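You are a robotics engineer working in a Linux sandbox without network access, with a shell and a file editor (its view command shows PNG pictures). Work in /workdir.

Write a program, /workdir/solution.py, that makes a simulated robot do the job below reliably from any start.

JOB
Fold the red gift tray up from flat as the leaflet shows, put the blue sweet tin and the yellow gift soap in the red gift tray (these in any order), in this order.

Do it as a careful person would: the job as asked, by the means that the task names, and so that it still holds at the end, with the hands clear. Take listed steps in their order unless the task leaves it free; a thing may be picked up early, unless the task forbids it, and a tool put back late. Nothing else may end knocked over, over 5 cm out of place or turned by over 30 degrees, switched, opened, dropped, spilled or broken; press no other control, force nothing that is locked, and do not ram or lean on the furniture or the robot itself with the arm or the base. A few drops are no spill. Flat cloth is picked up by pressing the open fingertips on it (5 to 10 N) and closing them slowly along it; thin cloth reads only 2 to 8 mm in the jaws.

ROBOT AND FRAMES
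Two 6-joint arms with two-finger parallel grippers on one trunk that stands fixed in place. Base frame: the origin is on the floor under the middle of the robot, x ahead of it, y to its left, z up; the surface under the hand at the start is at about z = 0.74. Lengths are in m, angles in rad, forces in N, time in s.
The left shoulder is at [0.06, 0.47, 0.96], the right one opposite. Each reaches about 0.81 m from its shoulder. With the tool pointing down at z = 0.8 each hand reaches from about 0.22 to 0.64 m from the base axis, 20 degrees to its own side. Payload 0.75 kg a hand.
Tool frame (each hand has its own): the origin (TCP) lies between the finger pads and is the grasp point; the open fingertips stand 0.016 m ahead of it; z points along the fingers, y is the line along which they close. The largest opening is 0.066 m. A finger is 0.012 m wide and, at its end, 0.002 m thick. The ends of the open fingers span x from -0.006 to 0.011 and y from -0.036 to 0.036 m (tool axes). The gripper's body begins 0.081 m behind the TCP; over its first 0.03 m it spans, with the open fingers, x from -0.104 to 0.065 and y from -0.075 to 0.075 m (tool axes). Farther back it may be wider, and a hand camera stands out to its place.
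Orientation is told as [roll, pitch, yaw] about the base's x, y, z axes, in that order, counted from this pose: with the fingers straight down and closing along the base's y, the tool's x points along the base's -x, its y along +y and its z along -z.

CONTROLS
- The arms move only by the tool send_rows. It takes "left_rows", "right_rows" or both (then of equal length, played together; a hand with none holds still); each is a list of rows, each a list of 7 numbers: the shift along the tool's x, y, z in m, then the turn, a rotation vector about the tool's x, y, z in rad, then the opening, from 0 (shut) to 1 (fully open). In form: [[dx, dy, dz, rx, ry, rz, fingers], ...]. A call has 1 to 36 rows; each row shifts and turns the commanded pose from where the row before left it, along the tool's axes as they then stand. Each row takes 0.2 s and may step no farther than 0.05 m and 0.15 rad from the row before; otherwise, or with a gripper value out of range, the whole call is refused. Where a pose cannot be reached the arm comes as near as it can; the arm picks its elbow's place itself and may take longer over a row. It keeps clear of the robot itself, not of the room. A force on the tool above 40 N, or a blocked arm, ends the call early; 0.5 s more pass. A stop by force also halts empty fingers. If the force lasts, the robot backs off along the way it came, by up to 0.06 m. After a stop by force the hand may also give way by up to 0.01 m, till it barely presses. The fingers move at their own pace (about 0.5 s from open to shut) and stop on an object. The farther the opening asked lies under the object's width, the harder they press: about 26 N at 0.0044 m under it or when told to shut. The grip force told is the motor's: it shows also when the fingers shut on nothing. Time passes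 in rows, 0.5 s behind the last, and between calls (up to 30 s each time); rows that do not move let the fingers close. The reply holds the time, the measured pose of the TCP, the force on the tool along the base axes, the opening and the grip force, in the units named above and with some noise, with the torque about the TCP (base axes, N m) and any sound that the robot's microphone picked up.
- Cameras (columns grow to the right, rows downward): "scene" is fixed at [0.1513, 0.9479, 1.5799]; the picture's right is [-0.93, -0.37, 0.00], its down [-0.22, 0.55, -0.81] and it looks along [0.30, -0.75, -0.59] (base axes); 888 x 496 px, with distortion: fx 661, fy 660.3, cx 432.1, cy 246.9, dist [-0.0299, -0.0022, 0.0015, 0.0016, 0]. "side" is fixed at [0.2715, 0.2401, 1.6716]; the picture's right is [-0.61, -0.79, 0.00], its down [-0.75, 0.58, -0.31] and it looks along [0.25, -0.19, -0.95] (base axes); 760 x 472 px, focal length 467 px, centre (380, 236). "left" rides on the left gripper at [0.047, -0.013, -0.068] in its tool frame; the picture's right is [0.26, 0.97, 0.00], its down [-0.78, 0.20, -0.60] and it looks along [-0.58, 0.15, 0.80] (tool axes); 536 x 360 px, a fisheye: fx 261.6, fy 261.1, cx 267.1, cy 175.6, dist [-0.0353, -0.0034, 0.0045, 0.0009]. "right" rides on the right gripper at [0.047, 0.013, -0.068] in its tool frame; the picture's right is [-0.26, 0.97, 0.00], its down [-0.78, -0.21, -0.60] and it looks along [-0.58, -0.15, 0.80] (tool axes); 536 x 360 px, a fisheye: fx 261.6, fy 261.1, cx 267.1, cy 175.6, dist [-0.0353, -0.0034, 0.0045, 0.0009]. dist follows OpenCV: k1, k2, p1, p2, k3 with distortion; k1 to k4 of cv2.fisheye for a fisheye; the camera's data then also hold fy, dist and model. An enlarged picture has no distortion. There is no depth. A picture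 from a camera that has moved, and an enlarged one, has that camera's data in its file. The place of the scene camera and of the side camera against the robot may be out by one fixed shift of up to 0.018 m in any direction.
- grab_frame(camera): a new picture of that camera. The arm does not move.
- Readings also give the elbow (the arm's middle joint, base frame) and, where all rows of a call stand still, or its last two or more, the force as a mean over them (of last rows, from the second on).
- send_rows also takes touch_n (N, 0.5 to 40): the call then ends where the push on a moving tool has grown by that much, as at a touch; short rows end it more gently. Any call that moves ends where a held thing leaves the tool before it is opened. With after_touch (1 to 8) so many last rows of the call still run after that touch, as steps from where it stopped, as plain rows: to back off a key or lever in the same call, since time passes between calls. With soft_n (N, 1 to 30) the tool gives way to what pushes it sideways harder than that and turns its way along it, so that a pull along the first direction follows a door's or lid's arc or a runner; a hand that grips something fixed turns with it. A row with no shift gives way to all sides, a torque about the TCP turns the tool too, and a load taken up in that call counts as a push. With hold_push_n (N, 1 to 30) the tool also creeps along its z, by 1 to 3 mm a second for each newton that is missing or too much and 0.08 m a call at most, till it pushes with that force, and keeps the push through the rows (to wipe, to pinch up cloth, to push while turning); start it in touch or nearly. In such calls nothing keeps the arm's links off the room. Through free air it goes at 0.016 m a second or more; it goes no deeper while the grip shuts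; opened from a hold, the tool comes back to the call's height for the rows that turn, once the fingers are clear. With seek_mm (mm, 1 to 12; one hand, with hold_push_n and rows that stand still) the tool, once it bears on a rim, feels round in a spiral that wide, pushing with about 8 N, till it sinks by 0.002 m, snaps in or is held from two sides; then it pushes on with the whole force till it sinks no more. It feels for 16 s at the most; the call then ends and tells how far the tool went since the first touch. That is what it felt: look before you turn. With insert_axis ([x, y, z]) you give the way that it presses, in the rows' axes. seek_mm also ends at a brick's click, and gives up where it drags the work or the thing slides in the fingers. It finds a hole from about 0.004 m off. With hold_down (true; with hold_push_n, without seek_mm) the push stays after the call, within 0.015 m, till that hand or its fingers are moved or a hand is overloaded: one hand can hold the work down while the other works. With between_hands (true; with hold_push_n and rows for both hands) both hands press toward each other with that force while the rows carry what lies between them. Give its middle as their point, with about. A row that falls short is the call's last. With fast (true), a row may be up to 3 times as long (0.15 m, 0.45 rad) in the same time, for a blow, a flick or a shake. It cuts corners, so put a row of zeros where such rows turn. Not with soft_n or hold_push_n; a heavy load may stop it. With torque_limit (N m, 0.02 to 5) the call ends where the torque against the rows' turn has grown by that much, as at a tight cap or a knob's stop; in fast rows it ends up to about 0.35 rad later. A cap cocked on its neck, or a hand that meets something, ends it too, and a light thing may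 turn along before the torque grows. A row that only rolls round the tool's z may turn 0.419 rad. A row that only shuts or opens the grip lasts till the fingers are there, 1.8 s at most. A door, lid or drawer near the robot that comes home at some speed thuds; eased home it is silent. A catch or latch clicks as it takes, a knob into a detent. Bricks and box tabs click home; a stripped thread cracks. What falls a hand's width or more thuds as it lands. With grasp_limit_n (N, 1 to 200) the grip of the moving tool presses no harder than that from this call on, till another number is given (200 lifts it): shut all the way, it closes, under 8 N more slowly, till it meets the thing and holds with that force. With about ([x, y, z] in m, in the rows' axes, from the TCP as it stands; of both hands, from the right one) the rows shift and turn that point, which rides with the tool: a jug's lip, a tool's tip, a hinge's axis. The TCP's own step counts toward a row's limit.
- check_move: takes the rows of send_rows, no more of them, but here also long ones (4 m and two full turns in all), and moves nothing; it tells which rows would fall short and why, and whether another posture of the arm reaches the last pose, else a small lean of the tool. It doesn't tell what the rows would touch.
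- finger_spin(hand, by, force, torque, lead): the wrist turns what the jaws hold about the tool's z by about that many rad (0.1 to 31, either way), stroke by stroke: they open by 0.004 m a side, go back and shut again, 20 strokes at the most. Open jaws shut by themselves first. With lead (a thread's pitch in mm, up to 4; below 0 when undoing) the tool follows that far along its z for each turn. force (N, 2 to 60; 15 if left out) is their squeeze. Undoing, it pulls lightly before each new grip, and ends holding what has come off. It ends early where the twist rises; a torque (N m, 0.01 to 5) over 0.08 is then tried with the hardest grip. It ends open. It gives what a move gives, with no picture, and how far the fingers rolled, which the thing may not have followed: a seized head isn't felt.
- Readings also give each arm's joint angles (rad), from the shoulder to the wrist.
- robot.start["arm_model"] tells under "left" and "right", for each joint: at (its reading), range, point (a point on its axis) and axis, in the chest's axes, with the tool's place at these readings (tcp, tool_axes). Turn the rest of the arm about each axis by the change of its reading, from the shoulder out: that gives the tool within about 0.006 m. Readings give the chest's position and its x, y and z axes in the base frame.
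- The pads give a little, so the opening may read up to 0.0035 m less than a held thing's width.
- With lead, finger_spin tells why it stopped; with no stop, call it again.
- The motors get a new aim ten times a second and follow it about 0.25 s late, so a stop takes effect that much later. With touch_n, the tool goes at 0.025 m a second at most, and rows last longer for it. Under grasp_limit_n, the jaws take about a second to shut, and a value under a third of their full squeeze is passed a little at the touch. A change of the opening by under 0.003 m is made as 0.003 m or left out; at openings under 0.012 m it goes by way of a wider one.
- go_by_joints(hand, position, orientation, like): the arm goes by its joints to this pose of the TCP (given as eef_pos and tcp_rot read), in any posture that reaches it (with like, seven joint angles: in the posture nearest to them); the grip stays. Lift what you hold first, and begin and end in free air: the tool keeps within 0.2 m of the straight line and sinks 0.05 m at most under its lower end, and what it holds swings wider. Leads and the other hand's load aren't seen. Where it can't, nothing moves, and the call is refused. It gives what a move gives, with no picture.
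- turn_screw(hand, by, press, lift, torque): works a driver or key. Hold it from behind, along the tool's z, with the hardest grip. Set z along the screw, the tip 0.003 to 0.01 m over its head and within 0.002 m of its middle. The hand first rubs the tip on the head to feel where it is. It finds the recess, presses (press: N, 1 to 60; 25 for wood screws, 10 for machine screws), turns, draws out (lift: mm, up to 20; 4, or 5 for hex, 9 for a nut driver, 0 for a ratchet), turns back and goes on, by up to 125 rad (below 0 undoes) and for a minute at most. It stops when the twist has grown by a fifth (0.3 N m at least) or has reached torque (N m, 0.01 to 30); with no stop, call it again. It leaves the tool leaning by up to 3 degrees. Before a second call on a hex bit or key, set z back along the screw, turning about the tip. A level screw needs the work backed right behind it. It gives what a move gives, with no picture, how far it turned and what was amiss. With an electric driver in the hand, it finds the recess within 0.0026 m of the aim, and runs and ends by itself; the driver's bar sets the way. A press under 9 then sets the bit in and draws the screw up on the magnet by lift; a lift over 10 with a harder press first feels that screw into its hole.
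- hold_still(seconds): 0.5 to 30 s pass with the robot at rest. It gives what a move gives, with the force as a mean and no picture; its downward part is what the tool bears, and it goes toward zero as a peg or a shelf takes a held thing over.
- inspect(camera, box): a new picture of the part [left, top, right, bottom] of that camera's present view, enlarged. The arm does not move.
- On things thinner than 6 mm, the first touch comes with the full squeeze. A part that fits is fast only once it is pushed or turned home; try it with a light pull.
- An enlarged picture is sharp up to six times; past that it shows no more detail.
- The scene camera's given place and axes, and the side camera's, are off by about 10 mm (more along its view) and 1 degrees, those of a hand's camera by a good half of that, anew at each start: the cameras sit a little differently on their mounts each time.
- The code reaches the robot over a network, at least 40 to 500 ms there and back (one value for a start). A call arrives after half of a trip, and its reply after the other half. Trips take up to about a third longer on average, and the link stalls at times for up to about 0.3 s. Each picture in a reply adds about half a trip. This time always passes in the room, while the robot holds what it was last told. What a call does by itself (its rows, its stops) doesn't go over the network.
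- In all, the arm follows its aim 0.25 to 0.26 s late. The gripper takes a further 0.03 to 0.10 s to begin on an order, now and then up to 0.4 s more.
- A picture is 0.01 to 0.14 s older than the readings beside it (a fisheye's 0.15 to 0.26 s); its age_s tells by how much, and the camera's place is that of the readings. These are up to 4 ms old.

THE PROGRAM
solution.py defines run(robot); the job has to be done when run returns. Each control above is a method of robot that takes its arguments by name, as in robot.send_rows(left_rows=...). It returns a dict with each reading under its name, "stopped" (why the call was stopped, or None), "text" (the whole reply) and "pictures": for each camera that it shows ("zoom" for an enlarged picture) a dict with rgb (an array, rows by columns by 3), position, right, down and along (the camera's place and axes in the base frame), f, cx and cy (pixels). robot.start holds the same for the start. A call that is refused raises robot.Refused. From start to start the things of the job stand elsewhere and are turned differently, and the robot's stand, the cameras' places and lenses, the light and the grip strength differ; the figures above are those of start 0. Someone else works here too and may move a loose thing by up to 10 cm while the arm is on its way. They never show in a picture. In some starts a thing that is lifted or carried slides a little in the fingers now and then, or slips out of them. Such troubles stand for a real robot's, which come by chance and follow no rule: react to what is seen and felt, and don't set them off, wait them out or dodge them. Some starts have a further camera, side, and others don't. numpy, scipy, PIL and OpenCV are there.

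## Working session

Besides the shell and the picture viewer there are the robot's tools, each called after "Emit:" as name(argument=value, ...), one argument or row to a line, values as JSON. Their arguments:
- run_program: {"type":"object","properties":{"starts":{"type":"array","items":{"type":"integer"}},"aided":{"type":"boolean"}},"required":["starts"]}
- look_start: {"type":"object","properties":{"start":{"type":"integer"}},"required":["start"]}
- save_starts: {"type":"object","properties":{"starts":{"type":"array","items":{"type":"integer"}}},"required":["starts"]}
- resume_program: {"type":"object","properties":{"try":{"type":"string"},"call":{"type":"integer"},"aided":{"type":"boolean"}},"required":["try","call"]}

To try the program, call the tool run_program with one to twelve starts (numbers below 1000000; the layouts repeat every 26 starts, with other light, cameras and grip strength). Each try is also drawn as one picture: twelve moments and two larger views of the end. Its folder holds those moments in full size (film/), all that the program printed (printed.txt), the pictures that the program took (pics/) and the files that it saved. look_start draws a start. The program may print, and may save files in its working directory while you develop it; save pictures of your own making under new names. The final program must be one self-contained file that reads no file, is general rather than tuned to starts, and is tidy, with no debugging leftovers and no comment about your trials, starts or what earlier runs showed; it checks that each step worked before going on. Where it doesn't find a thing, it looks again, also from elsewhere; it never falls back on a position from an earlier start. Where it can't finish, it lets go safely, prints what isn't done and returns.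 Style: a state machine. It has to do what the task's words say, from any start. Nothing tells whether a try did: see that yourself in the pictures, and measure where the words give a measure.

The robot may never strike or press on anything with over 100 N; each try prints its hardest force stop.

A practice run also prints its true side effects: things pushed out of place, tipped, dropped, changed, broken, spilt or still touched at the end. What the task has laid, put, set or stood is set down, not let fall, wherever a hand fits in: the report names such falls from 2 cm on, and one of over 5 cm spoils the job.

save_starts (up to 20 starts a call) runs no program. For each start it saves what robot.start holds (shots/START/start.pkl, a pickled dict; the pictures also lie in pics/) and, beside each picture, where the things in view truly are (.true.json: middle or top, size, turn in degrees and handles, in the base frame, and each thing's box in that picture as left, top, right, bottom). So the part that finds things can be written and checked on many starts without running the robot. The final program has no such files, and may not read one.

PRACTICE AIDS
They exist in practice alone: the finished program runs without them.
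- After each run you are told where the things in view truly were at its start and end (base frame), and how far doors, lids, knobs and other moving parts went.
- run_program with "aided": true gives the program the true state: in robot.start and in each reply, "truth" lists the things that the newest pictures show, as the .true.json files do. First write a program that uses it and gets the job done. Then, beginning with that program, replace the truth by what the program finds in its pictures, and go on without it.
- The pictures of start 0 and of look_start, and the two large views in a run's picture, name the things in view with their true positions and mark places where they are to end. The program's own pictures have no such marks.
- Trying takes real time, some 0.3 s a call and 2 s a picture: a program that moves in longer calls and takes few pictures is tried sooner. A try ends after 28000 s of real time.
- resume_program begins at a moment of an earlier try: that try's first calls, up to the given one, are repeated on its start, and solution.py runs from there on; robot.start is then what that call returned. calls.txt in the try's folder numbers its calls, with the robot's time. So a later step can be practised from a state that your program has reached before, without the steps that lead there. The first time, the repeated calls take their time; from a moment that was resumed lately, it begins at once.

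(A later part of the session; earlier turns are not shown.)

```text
truly, at the end (base frame, m): red gift tray middle [0.393, -0.01, 0.741], turned 92.0 degrees; blue sweet tin middle [0.393, 0.039, 0.762], turned -85.0 degrees; red gift tray inside top [0.389, -0.01, 0.742], turned 92.0 degrees; yellow gift soap middle [0.394, -0.059, 0.758], turned 91.0 degrees; red gift tray left wall top middle [0.396, -0.114, 0.793], turned to 87.2 degrees (shut 90.0, open 0.0); red gift tray left back ear middle [0.356, -0.115, 0.766], turned to 89.6 degrees (shut 90.0, open 0.0); red gift tray right wall top middle [0.39, 0.094, 0.793], turned to 87.1 degrees (shut 90.0, open 0.0); red gift tray left outer wall middle [0.396, -0.116, 0.767], turned to 89.5 degrees (shut 90.0, open 0.0); red gift tray left inner wall middle [0.396, -0.111, 0.768], turned to 93.1 degrees (shut 90.0, open 0.0); red gift tray right back ear middle [0.35, 0.092, 0.766], turned to 89.6 degrees (shut 90.0, open 0.0); red gift tray right outer wall middle [0.39, 0.096, 0.767], turned to 89.5 degrees (shut 90.0, open 0.0); red gift tray right inner wall middle [0.39, 0.091, 0.768], turned to 93.0 degrees (shut 90.0, open 0.0); red gift tray left front ear middle [0.435, -0.113, 0.766], turned to 89.6 degrees (shut 90.0, open 0.0); red gift tray right front ear middle [0.43, 0.095, 0.766], turned to 89.6 degrees (shut 90.0, open 0.0); red gift tray back wall middle [0.322, -0.012, 0.767], turned to 89.1 degrees (shut 90.0, open 0.0); red gift tray front wall middle [0.464, -0.008, 0.767], turned to 89.3 degrees (shut 90.0, open 0.0)
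truly, parts that move: red gift tray right back ear turns from 90 (shut) to 0 (open) degrees: 0 at the start, -0.9 to 149 on the way, 89.6 at the end; red gift tray left wall top turns from 90 (shut) to 0 (open) degrees: 0 at the start, -0.2 to 104.2 on the way, 87.2 at the end; red gift tray left inner wall turns from 90 (shut) to 0 (open) degrees: 0 at the start, 0 to 108.5 on the way, 93.1 at the end; red gift tray left outer wall turns from 90 (shut) to 0 (open) degrees: 0 at the start, 0 to 90.5 on the way, 89.5 at the end; red gift tray left back ear turns from 90 (shut) to 0 (open) degrees: 0 at the start, -1 to 149 on the way, 89.6 at the end; red gift tray right outer wall turns from 90 (shut) to 0 (open) degrees: 0 at the start, 0 to 90.5 on the way, 89.5 at the end; red gift tray right wall top turns from 90 (shut) to 0 (open) degrees: 0 at the start, -0.3 to 103.9 on the way, 87.1 at the end; red gift tray right inner wall turns from 90 (shut) to 0 (open) degrees: 0 at the start, 0 to 109 on the way, 93 at the end
The tray is folded, and the tin and the soap are in it.

start 478: the program ran to its end; ended at 1027 s after 346 calls; force stops 0; side effects: none; picture: runs/076_start478/film.png
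truly, at the start (base frame, m): red gift tray middle [0.468, 0.002, 0.741], turned -63.0 degrees; blue sweet tin middle [0.47, 0.285, 0.76], turned 39.0 degrees; red gift tray inside top [0.471, 0.004, 0.742], turned -63.0 degrees; yellow gift soap middle [0.65, -0.247, 0.756], turned -147.0 degrees; red gift tray left front ear middle [0.321, 0.079, 0.741], turned to 0.0 degrees (shut 90.0, open 0.0); red gift tray left inner wall middle [0.382, 0.17, 0.741], turned to 0.0 degrees (shut 90.0, open 0.0); red gift tray left wall top middle [0.395, 0.145, 0.741], turned to 0.0 degrees (shut 90.0, open 0.0); red gift tray left outer wall middle [0.408, 0.119, 0.741], turned to 0.0 degrees (shut 90.0, open 0.0); red gift tray left back ear middle [0.491, 0.166, 0.741], turned to 0.0 degrees (shut 90.0, open 0.0); red gift tray front wall middle [0.381, -0.042, 0.741], turned to 0.0 degrees (shut 90.0, open 0.0); lantern panel middle [0.609, -0.74, 0.796], turned -90.0 degrees; lantern panel middle [0.646, -0.74, 0.796], turned -90.0 degrees; red gift tray back wall middle [0.554, 0.046, 0.741], turned to 0.0 degrees (shut 90.0, open 0.0); battery candle middle [0.62, -0.61, 0.768], turned -90.0 degrees; lantern panel middle [0.683, -0.74, 0.796], turned -90.0 degrees; panel rack middle [0.665, -0.74, 0.752], turned -90.0 degrees
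truly, at the end (base frame, m): red gift tray middle [0.382, -0.014, 0.741], turned -90.0 degrees; blue sweet tin middle [0.382, 0.032, 0.762], turned -11.0 degrees; red gift tray inside top [0.386, -0.014, 0.742], turned -90.0 degrees; yellow gift soap middle [0.382, -0.064, 0.758], turned -89.0 degrees; red gift tray right wall top middle [0.382, -0.118, 0.793], turned to 87.5 degrees (shut 90.0, open 0.0); red gift tray right front ear middle [0.342, -0.118, 0.766], turned to 89.6 degrees (shut 90.0, open 0.0); red gift tray right outer wall middle [0.382, -0.12, 0.767], turned to 89.5 degrees (shut 90.0, open 0.0); red gift tray left wall top middle [0.381, 0.09, 0.793], turned to 87.2 degrees (shut 90.0, open 0.0); red gift tray right inner wall middle [0.382, -0.115, 0.768], turned to 92.1 degrees (shut 90.0, open 0.0); red gift tray left front ear middle [0.341, 0.09, 0.766], turned to 89.6 degrees (shut 90.0, open 0.0); red gift tray left outer wall middle [0.381, 0.092, 0.767], turned to 89.5 degrees (shut 90.0, open 0.0); red gift tray right back ear middle [0.422, -0.117, 0.766], turned to 89.6 degrees (shut 90.0, open 0.0); red gift tray left inner wall middle [0.381, 0.087, 0.768], turned to 92.3 degrees (shut 90.0, open 0.0); red gift tray left back ear middle [0.421, 0.09, 0.766], turned to 89.6 degrees (shut 90.0, open 0.0); red gift tray front wall middle [0.31, -0.014, 0.767], turned to 89.2 degrees (shut 90.0, open 0.0); red gift tray back wall middle [0.453, -0.014, 0.767], turned to 89.4 degrees (shut 90.0, open 0.0)
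truly, parts that move: red gift tray left front ear turns from 90 (shut) to 0 (open) degrees: 0 at the start, 0 to 149.9 on the way, 89.6 at the end; red gift tray left inner wall turns from 90 (shut) to 0 (open) degrees: 0 at the start, 0 to 105.8 on the way, 92.3 at the end; red gift tray left wall top turns from 90 (shut) to 0 (open) degrees: 0 at the start, -0.2 to 103.8 on the way, 87.2 at the end; red gift tray left outer wall turns from 90 (shut) to 0 (open) degrees: 0 at the start, 0 to 90.5 on the way, 89.5 at the end; red gift tray left back ear turns from 90 (shut) to 0 (open) degrees: 0 at the start, -11.7 to 149.8 on the way, 89.6 at the end; red gift tray front wall turns from 90 (shut) to 0 (open) degrees: 0 at the start, 0 to 128.1 on the way, 89.2 at the end; red gift tray back wall turns from 90 (shut) to 0 (open) degrees: 0 at the start, 0 to 142.3 on the way, 89.4 at the end; red gift tray right front ear turns from 90 (shut) to 0 (open) degrees: 0 at the start, -0.2 to 149.5 on the way, 89.6 at the end
The tray is folded, and the tin and the soap are in it.

start 1005: the program ran to its end; ended at 891 s after 345 calls; force stops 1, the hardest at 40 N; side effects: none; picture: runs/076_start1005/film.png
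truly, at the start (base frame, m): red gift tray middle [0.392, -0.025, 0.741], turned 64.0 degrees; blue sweet tin middle [0.639, 0.362, 0.76], turned 29.0 degrees; red gift tray inside top [0.389, -0.023, 0.742], turned 64.0 degrees; yellow gift soap middle [0.583, -0.303, 0.756], turned -17.0 degrees; lantern panel middle [0.559, -0.79, 0.796], turned -90.0 degrees; red gift tray right back ear middle [0.366, 0.138, 0.741], turned to 0.0 degrees (shut 90.0, open 0.0); red gift tray back wall middle [0.305, 0.018, 0.741], turned to 0.0 degrees (shut 90.0, open 0.0); red gift tray right outer wall middle [0.45, 0.093, 0.741], turned to 0.0 degrees (shut 90.0, open 0.0); battery candle middle [0.57, -0.66, 0.768], turned -90.0 degrees; red gift tray right wall top middle [0.463, 0.119, 0.741], turned to 0.0 degrees (shut 90.0, open 0.0); lantern panel middle [0.596, -0.79, 0.796], turned -90.0 degrees; red gift tray right inner wall middle [0.475, 0.144, 0.741], turned to 0.0 degrees (shut 90.0, open 0.0); lantern panel middle [0.633, -0.79, 0.796], turned -90.0 degrees; red gift tray right front ear middle [0.538, 0.054, 0.741], turned to 0.0 degrees (shut 90.0, open 0.0); panel rack middle [0.615, -0.79, 0.752], turned -90.0 degrees; red gift tray front wall middle [0.479, -0.068, 0.741], turned to 0.0 degrees (shut 90.0, open 0.0)
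truly, at the end (base frame, m): red gift tray middle [0.391, -0.01, 0.741], turned 91.0 degrees; blue sweet tin middle [0.39, 0.037, 0.762], turned -53.0 degrees; red gift tray inside top [0.387, -0.01, 0.742], turned 91.0 degrees; yellow gift soap middle [0.391, -0.058, 0.758], turned -89.0 degrees; red gift tray left wall top middle [0.393, -0.114, 0.793], turned to 87.2 degrees (shut 90.0, open 0.0); red gift tray left back ear middle [0.354, -0.115, 0.766], turned to 89.6 degrees (shut 90.0, open 0.0); red gift tray right wall top middle [0.389, 0.094, 0.793], turned to 87.2 degrees (shut 90.0, open 0.0); red gift tray left outer wall middle [0.393, -0.116, 0.767], turned to 89.5 degrees (shut 90.0, open 0.0); red gift tray left inner wall middle [0.393, -0.111, 0.768], turned to 93.0 degrees (shut 90.0, open 0.0); red gift tray right back ear middle [0.349, 0.093, 0.766], turned to 89.6 degrees (shut 90.0, open 0.0); red gift tray right outer wall middle [0.389, 0.096, 0.767], turned to 89.5 degrees (shut 90.0, open 0.0); red gift tray right inner wall middle [0.389, 0.091, 0.768], turned to 92.0 degrees (shut 90.0, open 0.0); red gift tray left front ear middle [0.433, -0.113, 0.766], turned to 89.6 degrees (shut 90.0, open 0.0); red gift tray right front ear middle [0.429, 0.094, 0.766], turned to 89.6 degrees (shut 90.0, open 0.0); red gift tray back wall middle [0.32, -0.012, 0.767], turned to 89.2 degrees (shut 90.0, open 0.0); red gift tray front wall middle [0.462, -0.009, 0.767], turned to 89.4 degrees (shut 90.0, open 0.0)
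truly, parts that move: red gift tray right back ear turns from 90 (shut) to 0 (open) degrees: 0 at the start, -0.7 to 148.4 on the way, 89.6 at the end; red gift tray back wall turns from 90 (shut) to 0 (open) degrees: 0 at the start, 0 to 127.8 on the way, 89.2 at the end; red gift tray right outer wall turns from 90 (shut) to 0 (open) degrees: 0 at the start, 0 to 90.5 on the way, 89.5 at the end; red gift tray right wall top turns from 90 (shut) to 0 (open) degrees: 0 at the start, -0.2 to 103.7 on the way, 87.2 at the end; red gift tray right inner wall turns from 90 (shut) to 0 (open) degrees: 0 at the start, 0 to 105.8 on the way, 92 at the end; red gift tray right front ear turns from 90 (shut) to 0 (open) degrees: 0 at the start, -14.4 to 148.4 on the way, 89.6 at the end; red gift tray front wall turns from 90 (shut) to 0 (open) degrees: 0 at the start, 0 to 144.7 on the way, 89.4 at the end; red gift tray left inner wall turns from 90 (shut) to 0 (open) degrees: 0 at the start, 0 to 106.8 on the way, 93 at the end
raise_wall far wall: stopped in row 3 (right hand): the force on the tool passed its limit at 40 N (the readings are from after the stop); the commanded pose is now the measured one
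The tray is folded, and the tin and the soap are in it.

start 1020: the program ran to its end; ended at 916 s after 355 calls; force stops 0; side effects: none; picture: runs/076_start1020/film.png
truly, at the start (base frame, m): red gift tray middle [0.441, 0.051, 0.741], turned -99.0 degrees; blue sweet tin middle [0.336, 0.292, 0.76], turned 19.0 degrees; red gift tray inside top [0.445, 0.05, 0.742], turned -99.0 degrees; yellow gift soap middle [0.6, -0.286, 0.756], turned 18.0 degrees; red gift tray front wall middle [0.346, 0.066, 0.741], turned to 0.0 degrees (shut 90.0, open 0.0); red gift tray left front ear middle [0.369, 0.2, 0.741], turned to 0.0 degrees (shut 90.0, open 0.0); red gift tray left outer wall middle [0.462, 0.181, 0.741], turned to 0.0 degrees (shut 90.0, open 0.0); red gift tray left wall top middle [0.467, 0.209, 0.741], turned to 0.0 degrees (shut 90.0, open 0.0); lantern panel middle [0.559, -0.79, 0.796], turned -90.0 degrees; red gift tray left inner wall middle [0.471, 0.237, 0.741], turned to 0.0 degrees (shut 90.0, open 0.0); red gift tray right front ear middle [0.326, -0.067, 0.741], turned to 0.0 degrees (shut 90.0, open 0.0); battery candle middle [0.57, -0.66, 0.768], turned -90.0 degrees; lantern panel middle [0.596, -0.79, 0.796], turned -90.0 degrees; red gift tray back wall middle [0.537, 0.035, 0.741], turned to -0.0 degrees (shut 90.0, open 0.0); red gift tray left back ear middle [0.557, 0.169, 0.741], turned to 0.0 degrees (shut 90.0, open 0.0); red gift tray right outer wall middle [0.42, -0.079, 0.741], turned to 0.0 degrees (shut 90.0, open 0.0)
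truly, at the end (base frame, m): red gift tray middle [0.383, -0.011, 0.741], turned -91.0 degrees; blue sweet tin middle [0.383, 0.036, 0.762], turned -22.0 degrees; red gift tray inside top [0.387, -0.011, 0.742], turned -91.0 degrees; yellow gift soap middle [0.383, -0.058, 0.758], turned 89.0 degrees; red gift tray right wall top middle [0.382, -0.115, 0.793], turned to 87.3 degrees (shut 90.0, open 0.0); red gift tray right front ear middle [0.342, -0.114, 0.766], turned to 89.6 degrees (shut 90.0, open 0.0); red gift tray left wall top middle [0.385, 0.093, 0.793], turned to 87.1 degrees (shut 90.0, open 0.0); red gift tray right outer wall middle [0.382, -0.117, 0.767], turned to 89.5 degrees (shut 90.0, open 0.0); red gift tray left front ear middle [0.345, 0.093, 0.766], turned to 89.6 degrees (shut 90.0, open 0.0); red gift tray right inner wall middle [0.382, -0.112, 0.768], turned to 92.5 degrees (shut 90.0, open 0.0); red gift tray left outer wall middle [0.385, 0.095, 0.767], turned to 89.5 degrees (shut 90.0, open 0.0); red gift tray left inner wall middle [0.384, 0.09, 0.768], turned to 92.3 degrees (shut 90.0, open 0.0); red gift tray right back ear middle [0.421, -0.115, 0.766], turned to 89.6 degrees (shut 90.0, open 0.0); red gift tray left back ear middle [0.424, 0.092, 0.766], turned to 89.6 degrees (shut 90.0, open 0.0); red gift tray front wall middle [0.312, -0.01, 0.767], turned to 89.2 degrees (shut 90.0, open 0.0); red gift tray back wall middle [0.454, -0.012, 0.767], turned to 89.4 degrees (shut 90.0, open 0.0)
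truly, parts that move: red gift tray front wall turns from 90 (shut) to 0 (open) degrees: 0 at the start, 0 to 127.6 on the way, 89.2 at the end; red gift tray left front ear turns from 90 (shut) to 0 (open) degrees: 0 at the start, 0 to 149.2 on the way, 89.6 at the end; red gift tray left outer wall turns from 90 (shut) to 0 (open) degrees: 0 at the start, 0 to 90.5 on the way, 89.5 at the end; red gift tray left wall top turns from 90 (shut) to 0 (open) degrees: 0 at the start, -0.3 to 103.5 on the way, 87.1 at the end; red gift tray left inner wall turns from 90 (shut) to 0 (open) degrees: 0 at the start, 0 to 105.6 on the way, 92.3 at the end; red gift tray right front ear turns from 90 (shut) to 0 (open) degrees: 0 at the start, -0.1 to 149.1 on the way, 89.6 at the end; red gift tray back wall turns from 90 (shut) to 0 (open) degrees: -0 at the start, -0 to 137.9 on the way, 89.4 at the end; red gift tray left back ear turns from 90 (shut) to 0 (open) degrees: 0 at the start, -1.8 to 148.9 on the way, 89.6 at the end
The tray is folded, and the tin and the soap are in it.

start 2712: the program ran to its end; ended at 943 s after 367 calls; force stops 0; side effects: none; picture: runs/076_start2712/film.png
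truly, at the start (base frame, m): red gift tray middle [0.419, 0.028, 0.741], turned 112.0 degrees; blue sweet tin middle [0.679, 0.221, 0.76], turned 138.0 degrees; red gift tray inside top [0.416, 0.026, 0.742], turned 112.0 degrees; yellow gift soap middle [0.561, -0.246, 0.756], turned -50.0 degrees; red gift tray left back ear middle [0.382, -0.133, 0.741], turned to 0.0 degrees (shut 90.0, open 0.0); red gift tray left inner wall middle [0.49, -0.147, 0.741], turned to 0.0 degrees (shut 90.0, open 0.0); red gift tray left wall top middle [0.48, -0.121, 0.741], turned to 0.0 degrees (shut 90.0, open 0.0); red gift tray left outer wall middle [0.469, -0.095, 0.741], turned to 0.0 degrees (shut 90.0, open 0.0); red gift tray back wall middle [0.329, -0.009, 0.741], turned to 0.0 degrees (shut 90.0, open 0.0); watch pillow middle [0.43, 0.695, 0.758], turned -90.0 degrees; red gift tray left front ear middle [0.559, -0.062, 0.741], turned to 0.0 degrees (shut 90.0, open 0.0); ring pad middle [0.43, 0.605, 0.758], turned -90.0 degrees; red gift tray front wall middle [0.509, 0.064, 0.741], turned to 0.0 degrees (shut 90.0, open 0.0); red gift tray right back ear middle [0.28, 0.117, 0.741], turned to 0.0 degrees (shut 90.0, open 0.0); teal box lid middle [0.575, 0.65, 0.763], turned -90.0 degrees; red gift tray right outer wall middle [0.37, 0.15, 0.741], turned to 0.0 degrees (shut 90.0, open 0.0)
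truly, at the end (base frame, m): red gift tray middle [0.378, -0.008, 0.741], turned 91.0 degrees; blue sweet tin middle [0.379, 0.04, 0.762], turned 89.0 degrees; red gift tray inside top [0.374, -0.008, 0.742], turned 91.0 degrees; yellow gift soap middle [0.378, -0.054, 0.758], turned -90.0 degrees; red gift tray left wall top middle [0.38, -0.111, 0.793], turned to 87.3 degrees (shut 90.0, open 0.0); red gift tray right wall top middle [0.377, 0.096, 0.793], turned to 87.3 degrees (shut 90.0, open 0.0); red gift tray left back ear middle [0.34, -0.112, 0.766], turned to 89.6 degrees (shut 90.0, open 0.0); red gift tray right back ear middle [0.338, 0.095, 0.766], turned to 89.6 degrees (shut 90.0, open 0.0); red gift tray left outer wall middle [0.38, -0.114, 0.767], turned to 89.5 degrees (shut 90.0, open 0.0); red gift tray left inner wall middle [0.38, -0.109, 0.768], turned to 92.0 degrees (shut 90.0, open 0.0); red gift tray right outer wall middle [0.377, 0.098, 0.767], turned to 89.5 degrees (shut 90.0, open 0.0); red gift tray right inner wall middle [0.377, 0.093, 0.768], turned to 91.9 degrees (shut 90.0, open 0.0); red gift tray left front ear middle [0.419, -0.111, 0.766], turned to 89.6 degrees (shut 90.0, open 0.0); red gift tray right front ear middle [0.417, 0.096, 0.766], turned to 89.6 degrees (shut 90.0, open 0.0); red gift tray back wall middle [0.307, -0.008, 0.767], turned to 89.2 degrees (shut 90.0, open 0.0); red gift tray front wall middle [0.45, -0.007, 0.767], turned to 89.4 degrees (shut 90.0, open 0.0)
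truly, parts that move: red gift tray left back ear turns from 90 (shut) to 0 (open) degrees: 0 at the start, -0.2 to 149.5 on the way, 89.6 at the end; red gift tray left inner wall turns from 90 (shut) to 0 (open) degrees: 0 at the start, 0 to 107.3 on the way, 92 at the end; red gift tray left wall top turns from 90 (shut) to 0 (open) degrees: 0 at the start, -0.2 to 102.3 on the way, 87.3 at the end; red gift tray left outer wall turns from 90 (shut) to 0 (open) degrees: 0 at the start, -1.6 to 90.5 on the way, 89.5 at the end; red gift tray back wall turns from 90 (shut) to 0 (open) degrees: 0 at the start, 0 to 129 on the way, 89.2 at the end; red gift tray left front ear turns from 90 (shut) to 0 (open) degrees: 0 at the start, -16.2 to 149.7 on the way, 89.6 at the end; red gift tray front wall turns from 90 (shut) to 0 (open) degrees: 0 at the start, 0 to 145.4 on the way, 89.4 at the end; red gift tray right back ear turns from 90 (shut) to 0 (open) degrees: 0 at the start, -0.5 to 149.3 on the way, 89.6 at the end
The tray is folded, and the tin and the soap are in it.

start 52000: the program ran to its end; ended at 864 s after 347 calls; force stops 0; side effects: none; picture: runs/076_start52000/film.png
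truly, at the start (base frame, m): red gift tray middle [0.483, 0.043, 0.741], turned 62.0 degrees; blue sweet tin middle [0.573, 0.367, 0.76], turned 164.0 degrees; red gift tray inside top [0.48, 0.045, 0.742], turned 62.0 degrees; yellow gift soap middle [0.567, -0.242, 0.756], turned -6.0 degrees; red gift tray right back ear middle [0.463, 0.207, 0.741], turned to 0.0 degrees (shut 90.0, open 0.0); red gift tray back wall middle [0.398, 0.089, 0.741], turned to 0.0 degrees (shut 90.0, open 0.0); red gift tray right outer wall middle [0.546, 0.159, 0.741], turned to 0.0 degrees (shut 90.0, open 0.0); red gift tray right wall top middle [0.559, 0.184, 0.741], turned to 0.0 degrees (shut 90.0, open 0.0); red gift tray right inner wall middle [0.573, 0.208, 0.741], turned to 0.0 degrees (shut 90.0, open 0.0); red gift tray right front ear middle [0.632, 0.116, 0.741], turned to 0.0 degrees (shut 90.0, open 0.0); red gift tray left back ear middle [0.335, -0.031, 0.741], turned to 0.0 degrees (shut 90.0, open 0.0); red gift tray front wall middle [0.569, -0.004, 0.741], turned to 0.0 degrees (shut 90.0, open 0.0); red gift tray left inner wall middle [0.393, -0.123, 0.741], turned to 0.0 degrees (shut 90.0, open 0.0); red gift tray left wall top middle [0.407, -0.098, 0.741], turned to 0.0 degrees (shut 90.0, open 0.0); red gift tray left outer wall middle [0.42, -0.073, 0.741], turned to 0.0 degrees (shut 90.0, open 0.0); red gift tray left front ear middle [0.503, -0.122, 0.741], turned to 0.0 degrees (shut 90.0, open 0.0)
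truly, at the end (base frame, m): red gift tray middle [0.392, -0.014, 0.741], turned 89.0 degrees; blue sweet tin middle [0.391, 0.034, 0.762], turned 80.0 degrees; red gift tray inside top [0.388, -0.014, 0.742], turned 89.0 degrees; yellow gift soap middle [0.392, -0.062, 0.758], turned 89.0 degrees; red gift tray left wall top middle [0.39, -0.118, 0.793], turned to 87.3 degrees (shut 90.0, open 0.0); red gift tray left back ear middle [0.351, -0.117, 0.766], turned to 89.6 degrees (shut 90.0, open 0.0); red gift tray left outer wall middle [0.39, -0.12, 0.767], turned to 89.5 degrees (shut 90.0, open 0.0); red gift tray left inner wall middle [0.39, -0.116, 0.768], turned to 92.7 degrees (shut 90.0, open 0.0); red gift tray right wall top middle [0.393, 0.089, 0.793], turned to 87.0 degrees (shut 90.0, open 0.0); red gift tray right back ear middle [0.353, 0.09, 0.766], turned to 89.6 degrees (shut 90.0, open 0.0); red gift tray left front ear middle [0.43, -0.118, 0.766], turned to 89.6 degrees (shut 90.0, open 0.0); red gift tray right outer wall middle [0.393, 0.092, 0.767], turned to 89.5 degrees (shut 90.0, open 0.0); red gift tray right inner wall middle [0.393, 0.087, 0.768], turned to 93.0 degrees (shut 90.0, open 0.0); red gift tray right front ear middle [0.432, 0.089, 0.766], turned to 89.6 degrees (shut 90.0, open 0.0); red gift tray back wall middle [0.32, -0.013, 0.767], turned to 89.2 degrees (shut 90.0, open 0.0); red gift tray front wall middle [0.463, -0.015, 0.767], turned to 89.4 degrees (shut 90.0, open 0.0)
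truly, parts that move: red gift tray right back ear turns from 90 (shut) to 0 (open) degrees: 0 at the start, -0.6 to 149 on the way, 89.6 at the end; red gift tray back wall turns from 90 (shut) to 0 (open) degrees: 0 at the start, 0 to 127 on the way, 89.2 at the end; red gift tray right outer wall turns from 90 (shut) to 0 (open) degrees: 0 at the start, 0 to 90.5 on the way, 89.5 at the end; red gift tray right wall top turns from 90 (shut) to 0 (open) degrees: 0 at the start, -0.3 to 104 on the way, 87 at the end; red gift tray right inner wall turns from 90 (shut) to 0 (open) degrees: 0 at the start, 0 to 109.2 on the way, 93 at the end; red gift tray right front ear turns from 90 (shut) to 0 (open) degrees: 0 at the start, -14.5 to 148.7 on the way, 89.6 at the end; red gift tray left back ear turns from 90 (shut) to 0 (open) degrees: 0 at the start, 0 to 149.4 on the way, 89.6 at the end; red gift tray front wall turns from 90 (shut) to 0 (open) degrees: 0 at the start, 0 to 145 on the way, 89.4 at the end
The tray is folded, and the tin and the soap are in it.

start 77777: the program ran to its end; ended at 969 s after 363 calls; force stops 0; side effects: none; picture: runs/076_start77777/film.png
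truly, at the start (base frame, m): red gift tray middle [0.457, 0.044, 0.741], turned -112.0 degrees; blue sweet tin middle [0.377, 0.342, 0.76], turned -78.0 degrees; red gift tray inside top [0.46, 0.043, 0.742], turned -112.0 degrees; yellow gift soap middle [0.423, -0.266, 0.756], turned -122.0 degrees; red gift tray left front ear middle [0.419, 0.206, 0.741], turned to 0.0 degrees (shut 90.0, open 0.0); red gift tray right inner wall middle [0.386, -0.13, 0.741], turned to 0.0 degrees (shut 90.0, open 0.0); red gift tray right wall top middle [0.396, -0.104, 0.741], turned to 0.0 degrees (shut 90.0, open 0.0); red gift tray right front ear middle [0.317, -0.045, 0.741], turned to 0.0 degrees (shut 90.0, open 0.0); red gift tray right outer wall middle [0.407, -0.078, 0.741], turned to 0.0 degrees (shut 90.0, open 0.0); red gift tray front wall middle [0.367, 0.081, 0.741], turned to 0.0 degrees (shut 90.0, open 0.0); red gift tray left outer wall middle [0.507, 0.167, 0.741], turned to 0.0 degrees (shut 90.0, open 0.0); red gift tray left wall top middle [0.517, 0.193, 0.741], turned to 0.0 degrees (shut 90.0, open 0.0); red gift tray left inner wall middle [0.528, 0.219, 0.741], turned to 0.0 degrees (shut 90.0, open 0.0); red gift tray right back ear middle [0.494, -0.117, 0.741], turned to 0.0 degrees (shut 90.0, open 0.0); red gift tray back wall middle [0.547, 0.008, 0.741], turned to -0.0 degrees (shut 90.0, open 0.0); red gift tray left back ear middle [0.596, 0.134, 0.741], turned to 0.0 degrees (shut 90.0, open 0.0)
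truly, at the end (base frame, m): red gift tray middle [0.391, -0.012, 0.741], turned -90.0 degrees; blue sweet tin middle [0.392, 0.035, 0.762], turned -130.0 degrees; red gift tray inside top [0.395, -0.012, 0.742], turned -90.0 degrees; yellow gift soap middle [0.39, -0.061, 0.758], turned -90.0 degrees; red gift tray right wall top middle [0.391, -0.116, 0.793], turned to 87.5 degrees (shut 90.0, open 0.0); red gift tray right front ear middle [0.352, -0.115, 0.766], turned to 89.6 degrees (shut 90.0, open 0.0); red gift tray right outer wall middle [0.391, -0.118, 0.767], turned to 89.5 degrees (shut 90.0, open 0.0); red gift tray left wall top middle [0.392, 0.092, 0.793], turned to 87.0 degrees (shut 90.0, open 0.0); red gift tray right inner wall middle [0.391, -0.113, 0.768], turned to 92.9 degrees (shut 90.0, open 0.0); red gift tray left front ear middle [0.352, 0.092, 0.766], turned to 89.6 degrees (shut 90.0, open 0.0); red gift tray left outer wall middle [0.392, 0.094, 0.767], turned to 89.5 degrees (shut 90.0, open 0.0); red gift tray left inner wall middle [0.392, 0.089, 0.768], turned to 92.9 degrees (shut 90.0, open 0.0); red gift tray right back ear middle [0.431, -0.116, 0.766], turned to 89.6 degrees (shut 90.0, open 0.0); red gift tray left back ear middle [0.431, 0.092, 0.766], turned to 89.6 degrees (shut 90.0, open 0.0); red gift tray front wall middle [0.32, -0.012, 0.767], turned to 89.2 degrees (shut 90.0, open 0.0); red gift tray back wall middle [0.463, -0.012, 0.767], turned to 89.4 degrees (shut 90.0, open 0.0)
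truly, parts that move: red gift tray left front ear turns from 90 (shut) to 0 (open) degrees: 0 at the start, -0.5 to 149.4 on the way, 89.6 at the end; red gift tray right inner wall turns from 90 (shut) to 0 (open) degrees: 0 at the start, 0 to 108.8 on the way, 92.9 at the end; red gift tray right wall top turns from 90 (shut) to 0 (open) degrees: 0 at the start, -0.2 to 104.2 on the way, 87.5 at the end; red gift tray right front ear turns from 90 (shut) to 0 (open) degrees: 0 at the start, -0.3 to 149.9 on the way, 89.6 at the end; red gift tray right outer wall turns from 90 (shut) to 0 (open) degrees: 0 at the start, -0.1 to 90.5 on the way, 89.5 at the end; red gift tray front wall turns from 90 (shut) to 0 (open) degrees: 0 at the start, 0 to 128 on the way, 89.2 at the end; red gift tray left outer wall turns from 90 (shut) to 0 (open) degrees: 0 at the start, 0 to 90.5 on the way, 89.5 at the end; red gift tray left wall top turns from 90 (shut) to 0 (open) degrees: 0 at the start, -0.3 to 103.7 on the way, 87 at the end
The tray is folded, and the tin and the soap are in it.

start 314161: the program ran to its end; ended at 815 s after 335 calls; force stops 0; side effects: none; picture: runs/076_start314161/film.png
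truly, at the start (base frame, m): red gift tray middle [0.461, 0.009, 0.741], turned 65.0 degrees; blue sweet tin middle [0.555, 0.299, 0.76], turned 159.0 degrees; red gift tray inside top [0.458, 0.011, 0.742], turned 65.0 degrees; yellow gift soap middle [0.382, -0.34, 0.756], turned -49.0 degrees; red gift tray right back ear middle [0.432, 0.172, 0.741], turned to 0.0 degrees (shut 90.0, open 0.0); red gift tray back wall middle [0.373, 0.05, 0.741], turned to 0.0 degrees (shut 90.0, open 0.0); red gift tray right outer wall middle [0.517, 0.129, 0.741], turned to 0.0 degrees (shut 90.0, open 0.0); red gift tray right wall top middle [0.529, 0.154, 0.741], turned to 0.0 degrees (shut 90.0, open 0.0); red gift tray right inner wall middle [0.541, 0.18, 0.741], turned to 0.0 degrees (shut 90.0, open 0.0); red gift tray left inner wall middle [0.382, -0.161, 0.741], turned to 0.0 degrees (shut 90.0, open 0.0); red gift tray left wall top middle [0.393, -0.136, 0.741], turned to 0.0 degrees (shut 90.0, open 0.0); red gift tray left back ear middle [0.317, -0.073, 0.741], turned to 0.0 degrees (shut 90.0, open 0.0); red gift tray left outer wall middle [0.405, -0.11, 0.741], turned to 0.0 degrees (shut 90.0, open 0.0); red gift tray right front ear middle [0.605, 0.091, 0.741], turned to 0.0 degrees (shut 90.0, open 0.0); red gift tray left front ear middle [0.491, -0.154, 0.741], turned to 0.0 degrees (shut 90.0, open 0.0); red gift tray front wall middle [0.549, -0.032, 0.741], turned to 0.0 degrees (shut 90.0, open 0.0)
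truly, at the end (base frame, m): red gift tray middle [0.39, -0.016, 0.741], turned 87.0 degrees; blue sweet tin middle [0.393, 0.033, 0.762], turned 80.0 degrees; red gift tray inside top [0.386, -0.016, 0.742], turned 87.0 degrees; yellow gift soap middle [0.387, -0.065, 0.758], turned 87.0 degrees; red gift tray left wall top middle [0.385, -0.12, 0.793], turned to 88.0 degrees (shut 90.0, open 0.0); red gift tray left back ear middle [0.345, -0.118, 0.766], turned to 89.6 degrees (shut 90.0, open 0.0); red gift tray left outer wall middle [0.385, -0.122, 0.767], turned to 89.5 degrees (shut 90.0, open 0.0); red gift tray left inner wall middle [0.385, -0.118, 0.768], turned to 92.4 degrees (shut 90.0, open 0.0); red gift tray right wall top middle [0.395, 0.087, 0.793], turned to 87.2 degrees (shut 90.0, open 0.0); red gift tray right back ear middle [0.355, 0.089, 0.766], turned to 89.6 degrees (shut 90.0, open 0.0); red gift tray left front ear middle [0.425, -0.122, 0.766], turned to 89.6 degrees (shut 90.0, open 0.0); red gift tray right outer wall middle [0.395, 0.089, 0.767], turned to 89.5 degrees (shut 90.0, open 0.0); red gift tray right inner wall middle [0.395, 0.084, 0.768], turned to 92.0 degrees (shut 90.0, open 0.0); red gift tray right front ear middle [0.434, 0.085, 0.766], turned to 89.6 degrees (shut 90.0, open 0.0); red gift tray back wall middle [0.319, -0.013, 0.767], turned to 89.1 degrees (shut 90.0, open 0.0); red gift tray front wall middle [0.461, -0.02, 0.767], turned to 89.3 degrees (shut 90.0, open 0.0)
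truly, parts that move: red gift tray right back ear turns from 90 (shut) to 0 (open) degrees: 0 at the start, 0 to 150.1 on the way, 89.6 at the end; red gift tray back wall turns from 90 (shut) to 0 (open) degrees: 0 at the start, 0 to 127.6 on the way, 89.1 at the end; red gift tray right outer wall turns from 90 (shut) to 0 (open) degrees: 0 at the start, 0 to 90.5 on the way, 89.5 at the end; red gift tray right wall top turns from 90 (shut) to 0 (open) degrees: 0 at the start, -0.3 to 103.5 on the way, 87.2 at the end; red gift tray right inner wall turns from 90 (shut) to 0 (open) degrees: 0 at the start, 0 to 107.9 on the way, 92 at the end; red gift tray left inner wall turns from 90 (shut) to 0 (open) degrees: 0 at the start, 0 to 108 on the way, 92.4 at the end; red gift tray left wall top turns from 90 (shut) to 0 (open) degrees: 0 at the start, -0.1 to 103.8 on the way, 88 at the end; red gift tray left back ear turns from 90 (shut) to 0 (open) degrees: 0 at the start, -0.1 to 149.8 on the way, 89.6 at the end
The tray is folded, and the tin and the soap are in it.

start 640010: the program ran to its end; ended at 893 s after 356 calls; force stops 0; side effects: none; picture: runs/076_start640010/film.png
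truly, at the start (base frame, m): red gift tray middle [0.435, -0.052, 0.741], turned -108.0 degrees; blue sweet tin middle [0.473, 0.297, 0.76], turned 161.0 degrees; red gift tray inside top [0.439, -0.053, 0.742], turned -108.0 degrees; yellow gift soap middle [0.55, -0.261, 0.756], turned 65.0 degrees; red gift tray left front ear middle [0.387, 0.106, 0.741], turned to 0.0 degrees (shut 90.0, open 0.0); red gift tray front wall middle [0.343, -0.021, 0.741], turned to 0.0 degrees (shut 90.0, open 0.0); red gift tray left outer wall middle [0.477, 0.073, 0.741], turned to 0.0 degrees (shut 90.0, open 0.0); red gift tray left wall top middle [0.485, 0.1, 0.741], turned to 0.0 degrees (shut 90.0, open 0.0); red gift tray left inner wall middle [0.494, 0.127, 0.741], turned to 0.0 degrees (shut 90.0, open 0.0); red gift tray right front ear middle [0.302, -0.15, 0.741], turned to 0.0 degrees (shut 90.0, open 0.0); red gift tray right outer wall middle [0.394, -0.177, 0.741], turned to 0.0 degrees (shut 90.0, open 0.0); red gift tray right wall top middle [0.385, -0.204, 0.741], turned to 0.0 degrees (shut 90.0, open 0.0); red gift tray right inner wall middle [0.376, -0.231, 0.741], turned to 0.0 degrees (shut 90.0, open 0.0); red gift tray left back ear middle [0.568, 0.046, 0.741], turned to 0.0 degrees (shut 90.0, open 0.0); red gift tray back wall middle [0.527, -0.082, 0.741], turned to 0.0 degrees (shut 90.0, open 0.0); red gift tray right back ear middle [0.483, -0.21, 0.741], turned to 0.0 degrees (shut 90.0, open 0.0)
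truly, at the end (base frame, m): red gift tray middle [0.389, -0.012, 0.741], turned -92.0 degrees; blue sweet tin middle [0.391, 0.04, 0.762], turned 119.0 degrees; red gift tray inside top [0.393, -0.012, 0.742], turned -92.0 degrees; yellow gift soap middle [0.388, -0.06, 0.758], turned 88.0 degrees; red gift tray right wall top middle [0.386, -0.115, 0.793], turned to 87.2 degrees (shut 90.0, open 0.0); red gift tray right front ear middle [0.346, -0.114, 0.766], turned to 89.6 degrees (shut 90.0, open 0.0); red gift tray right outer wall middle [0.386, -0.118, 0.767], turned to 89.5 degrees (shut 90.0, open 0.0); red gift tray right inner wall middle [0.386, -0.113, 0.768], turned to 93.2 degrees (shut 90.0, open 0.0); red gift tray left wall top middle [0.393, 0.092, 0.793], turned to 87.1 degrees (shut 90.0, open 0.0); red gift tray left front ear middle [0.353, 0.093, 0.766], turned to 89.6 degrees (shut 90.0, open 0.0); red gift tray right back ear middle [0.425, -0.117, 0.766], turned to 89.6 degrees (shut 90.0, open 0.0); red gift tray left outer wall middle [0.393, 0.094, 0.767], turned to 89.5 degrees (shut 90.0, open 0.0); red gift tray left inner wall middle [0.393, 0.089, 0.768], turned to 93.0 degrees (shut 90.0, open 0.0); red gift tray left back ear middle [0.432, 0.09, 0.766], turned to 89.6 degrees (shut 90.0, open 0.0); red gift tray front wall middle [0.318, -0.009, 0.767], turned to 89.2 degrees (shut 90.0, open 0.0); red gift tray back wall middle [0.461, -0.014, 0.767], turned to 89.4 degrees (shut 90.0, open 0.0)
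truly, parts that move: red gift tray left front ear turns from 90 (shut) to 0 (open) degrees: 0 at the start, -0.1 to 150.2 on the way, 89.6 at the end; red gift tray front wall turns from 90 (shut) to 0 (open) degrees: 0 at the start, 0 to 127.3 on the way, 89.2 at the end; red gift tray left outer wall turns from 90 (shut) to 0 (open) degrees: 0 at the start, 0 to 90.5 on the way, 89.5 at the end; red gift tray left wall top turns from 90 (shut) to 0 (open) degrees: 0 at the start, -0.2 to 103.9 on the way, 87.1 at the end; red gift tray left inner wall turns from 90 (shut) to 0 (open) degrees: 0 at the start, 0 to 108.1 on the way, 93 at the end; red gift tray right front ear turns from 90 (shut) to 0 (open) degrees: 0 at the start, 0 to 149.6 on the way, 89.6 at the end; red gift tray right outer wall turns from 90 (shut) to 0 (open) degrees: 0 at the start, -0.5 to 90.5 on the way, 89.5 at the end; red gift tray right wall top turns from 90 (shut) to 0 (open) degrees: 0 at the start, -0.2 to 104.3 on the way, 87.2 at the end
The tray is folded, and the tin and the soap are in it.

start 908163: the program ran to its end; ended at 1019 s after 389 calls; force stops 1, the hardest at 40 N; side effects: none; picture: runs/076_start908163/film.png
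truly, at the start (base frame, m): red gift tray middle [0.512, 0.01, 0.741], turned 97.0 degrees; blue sweet tin middle [0.377, 0.364, 0.76], turned -96.0 degrees; red gift tray inside top [0.508, 0.009, 0.742], turned 97.0 degrees; yellow gift soap middle [0.574, -0.252, 0.756], turned -165.0 degrees; red gift tray right back ear middle [0.401, 0.133, 0.741], turned to 0.0 degrees (shut 90.0, open 0.0); red gift tray right inner wall middle [0.49, 0.197, 0.741], turned to 0.0 degrees (shut 90.0, open 0.0); red gift tray right wall top middle [0.493, 0.169, 0.741], turned to 0.0 degrees (shut 90.0, open 0.0); red gift tray right outer wall middle [0.496, 0.141, 0.741], turned to 0.0 degrees (shut 90.0, open 0.0); lantern panel middle [0.559, -0.84, 0.796], turned -90.0 degrees; battery candle middle [0.57, -0.71, 0.768], turned -90.0 degrees; red gift tray back wall middle [0.415, -0.002, 0.741], turned to 0.0 degrees (shut 90.0, open 0.0); lantern panel middle [0.596, -0.84, 0.796], turned -90.0 degrees; red gift tray right front ear middle [0.591, 0.155, 0.741], turned to 0.0 degrees (shut 90.0, open 0.0); lantern panel middle [0.633, -0.84, 0.796], turned -90.0 degrees; panel rack middle [0.615, -0.84, 0.752], turned -90.0 degrees; ring pad middle [0.38, 0.505, 0.758], turned -90.0 degrees
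truly, at the end (base frame, m): red gift tray middle [0.39, -0.011, 0.741], turned 91.0 degrees; blue sweet tin middle [0.389, 0.04, 0.762], turned -149.0 degrees; red gift tray inside top [0.386, -0.011, 0.742], turned 91.0 degrees; yellow gift soap middle [0.39, -0.059, 0.758], turned 90.0 degrees; red gift tray left wall top middle [0.391, -0.114, 0.793], turned to 87.2 degrees (shut 90.0, open 0.0); red gift tray left back ear middle [0.351, -0.114, 0.766], turned to 89.6 degrees (shut 90.0, open 0.0); red gift tray right wall top middle [0.389, 0.093, 0.793], turned to 87.2 degrees (shut 90.0, open 0.0); red gift tray left outer wall middle [0.391, -0.117, 0.767], turned to 89.5 degrees (shut 90.0, open 0.0); red gift tray left inner wall middle [0.391, -0.111, 0.768], turned to 92.0 degrees (shut 90.0, open 0.0); red gift tray right back ear middle [0.349, 0.093, 0.766], turned to 89.6 degrees (shut 90.0, open 0.0); red gift tray right outer wall middle [0.389, 0.095, 0.767], turned to 89.5 degrees (shut 90.0, open 0.0); red gift tray right inner wall middle [0.389, 0.091, 0.768], turned to 92.8 degrees (shut 90.0, open 0.0); red gift tray left front ear middle [0.43, -0.114, 0.766], turned to 89.6 degrees (shut 90.0, open 0.0); red gift tray right front ear middle [0.428, 0.093, 0.766], turned to 89.6 degrees (shut 90.0, open 0.0); red gift tray back wall middle [0.318, -0.011, 0.767], turned to 89.3 degrees (shut 90.0, open 0.0); ring pad middle [0.38, 0.505, 0.758], turned -90.0 degrees
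truly, parts that move: red gift tray right back ear turns from 90 (shut) to 0 (open) degrees: 0 at the start, -0.3 to 149.2 on the way, 89.6 at the end; red gift tray right inner wall turns from 90 (shut) to 0 (open) degrees: 0 at the start, 0 to 108.1 on the way, 92.8 at the end; red gift tray right wall top turns from 90 (shut) to 0 (open) degrees: 0 at the start, -0.2 to 101.2 on the way, 87.2 at the end; red gift tray right outer wall turns from 90 (shut) to 0 (open) degrees: 0 at the start, 0 to 90.5 on the way, 89.5 at the end; red gift tray back wall turns from 90 (shut) to 0 (open) degrees: 0 at the start, 0 to 127.5 on the way, 89.3 at the end; red gift tray right front ear turns from 90 (shut) to 0 (open) degrees: 0 at the start, -10.1 to 150.2 on the way, 89.6 at the end; red gift tray left back ear turns from 90 (shut) to 0 (open) degrees: 0 at the start, -1 to 149 on the way, 89.6 at the end; red gift tray left inner wall turns from 90 (shut) to 0 (open) degrees: 0 at the start, 0 to 105.4 on the way, 92 at the end
raise_wall far wall: stopped in row 5 (right hand): the force on the tool passed its limit at 40 N (the readings are from after the stop); the commanded pose is now the measured one
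The tray is folded, and the tin and the soap are in it.
```

```bash
cd /workdir; md5sum solution.py runs/076_start108/solution.py; ls runs/076_start108/film; python - <<'E'
import glob,cv2,numpy as np
t=[]
for d in sorted(glob.glob('runs/076_start*'),key=lambda d:int(d.split('start')[1])):
    im=cv2.imread(d+'/film.png'); h,w=im.shape[:2]
    c=cv2.resize(im[int(h*0.6):,w//2:],(400,250)); cv2.putText(c,d.split('_')[1],(5,20),0,0.6,(255,255,255),2)
    t.append(c)
cv2.imwrite('pics/ends076.png',np.vstack([np.hstack(t[i:i+4]) for i in (0,4,8)]))
E
for s in 1005 908163; do echo "== $s"; grep -n -i "limit\|stopp" runs/076_start$s/calls.txt | cut -c1-200 | grep -v grasp_limit | grep -v "held thing" | head -4; done; echo; sed -n 66,100p runs/076_start108/calls.txt | cut -c1-130; grep -il "thud" runs/076_*/calls.txt
```

```text
994d19b5929402dc91f472fdb1ae3b7e  solution.py
994d19b5929402dc91f472fdb1ae3b7e  runs/076_start108/solution.py
00_0s.png
01_49s.png
02_123s.png
03_191s.png
04_279s.png
05_436s.png
06_593s.png
07_664s.png
08_746s.png
09_841s.png
10_980s.png
11_1035s.png
== 1005
== 908163

66 158.7 s grab_frame
67 159.2 s grab_frame
68 159.8 s grab_frame
69 166.6 s send_rows
70 166.9 s grab_frame
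71 170.3 s send_rows
72 170.6 s grab_frame
73 173.2 s send_rows
74 175.8 s send_rows
75 179.1 s send_rows
76 180.4 s hold_still
77 182.0 s send_rows
78 183.7 s send_rows
79 184.7 s send_rows
80 186.4 s send_rows
81 187.4 s send_rows
82 189.6 s send_rows
83 190.9 s send_rows
84 192.3 s send_rows
85 194.4 s send_rows
86 196.4 s send_rows
87 199.5 s send_rows
88 203.7 s send_rows
89 204.1 s grab_frame
90 204.6 s grab_frame
91 205.1 s grab_frame
92 211.9 s send_rows
93 212.2 s grab_frame
94 215.6 s send_rows
95 215.9 s grab_frame
96 218.5 s send_rows
97 221.2 s send_rows
98 223.0 s send_rows
99 224.3 s hold_still
100 227.4 s send_rows
```

View /workdir/pics/ends076.png

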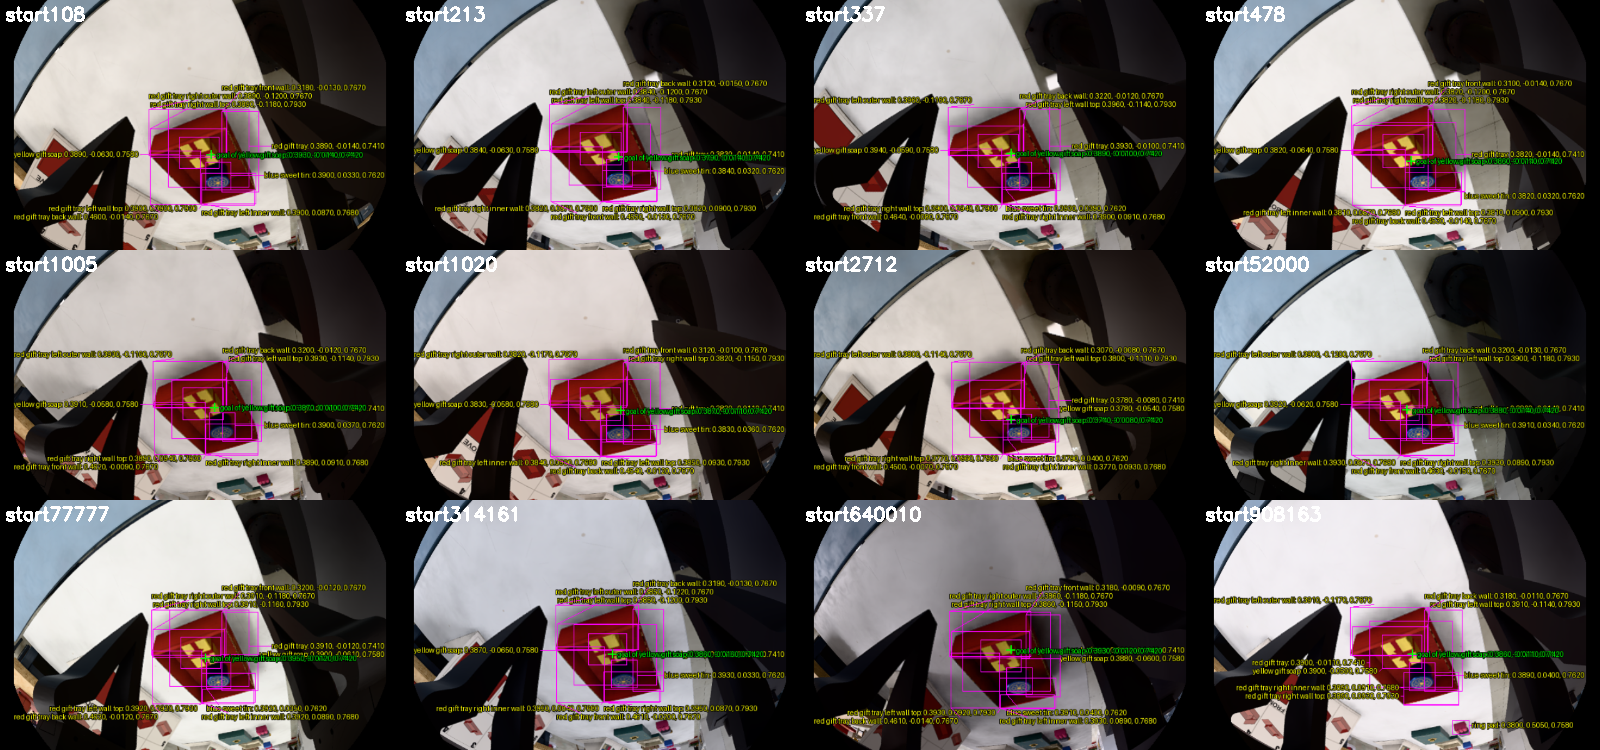

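```bash
cd /workdir; ls runs/076_start108/pics/*.png | sed -n 24,44p | xargs -n1 basename | tr '\n' ' '; cat dev/mont.py; for s in 1005 908163; do echo == $s; awk '{print}' runs/076_start$s/calls.txt | grep -v "send_rows$\|grab_frame$\|hold_still$" | head -5; done
```

```text
054_right.png 056_right.png 059_right.png 062_right.png 064_scene.png 065_left.png 066_right.png 069_left.png 071_left.png 086_scene.png 087_left.png 088_right.png 090_right.png 093_right.png 113_scene.png 114_left.png 115_right.png 117_right.png 120_right.png 132_scene.png 133_left.png import sys
from PIL import Image
def mont(files,cols=2,out='/workdir/pics/a.png',w=None):
    ims=[Image.open(f).convert('RGB') for f in files]
    if w: ims=[m.resize((w,int(m.size[1]*w/m.size[0])),Image.LANCZOS) for m in ims]
    W=max(m.size[0] for m in ims); H=max(m.size[1] for m in ims); r=(len(ims)+cols-1)//cols
    M=Image.new('RGB',(W*cols,H*r))
    for i,m in enumerate(ims): M.paste(m,(W*(i%cols),H*(i//cols)))
    M.save(out)
if __name__=='__main__': mont(sys.argv[3:],int(sys.argv[1]),w=int(sys.argv[2]) or None)
== 1005
2 5.2 s go_by_joints
3 6.2 s go_by_joints
76 174.4 s go_by_joints
78 178.3 s go_by_joints
102 238.7 s go_by_joints
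== 908163
2 5.2 s go_by_joints
3 6.3 s go_by_joints
117 270.4 s go_by_joints
119 274.4 s go_by_joints
155 391.3 s go_by_joints
```

```bash
cd /workdir/runs/076_start108/pics; python /workdir/dev/mont.py 3 480 064_scene.png 069_left.png 071_left.png 086_scene.png 090_right.png 093_right.png; ls *.png | sed -n 17,36p | tr '\n' ' '; sed -n 50,68p ../calls.txt | tr '\n' ';'
```

```text
035_left.png 038_right.png 041_right.png 043_right.png 046_right.png 048_right.png 051_right.png 054_right.png 056_right.png 059_right.png 062_right.png 064_scene.png 065_left.png 066_right.png 069_left.png 071_left.png 086_scene.png 087_left.png 088_right.png 090_right.png 50 124.3 s grab_frame;51 130.8 s send_rows;52 131.1 s grab_frame;53 134.5 s send_rows;54 134.8 s grab_frame;55 137.4 s send_rows;56 138.8 s send_rows;57 141.5 s send_rows;58 143.3 s send_rows;59 144.7 s hold_still;60 147.8 s send_rows;61 149.8 s send_rows;62 151.0 s send_rows;63 152.3 s send_rows;64 154.1 s send_rows;65 158.4 s send_rows;66 158.7 s grab_frame;67 159.2 s grab_frame;68 159.8 s grab_frame;
```

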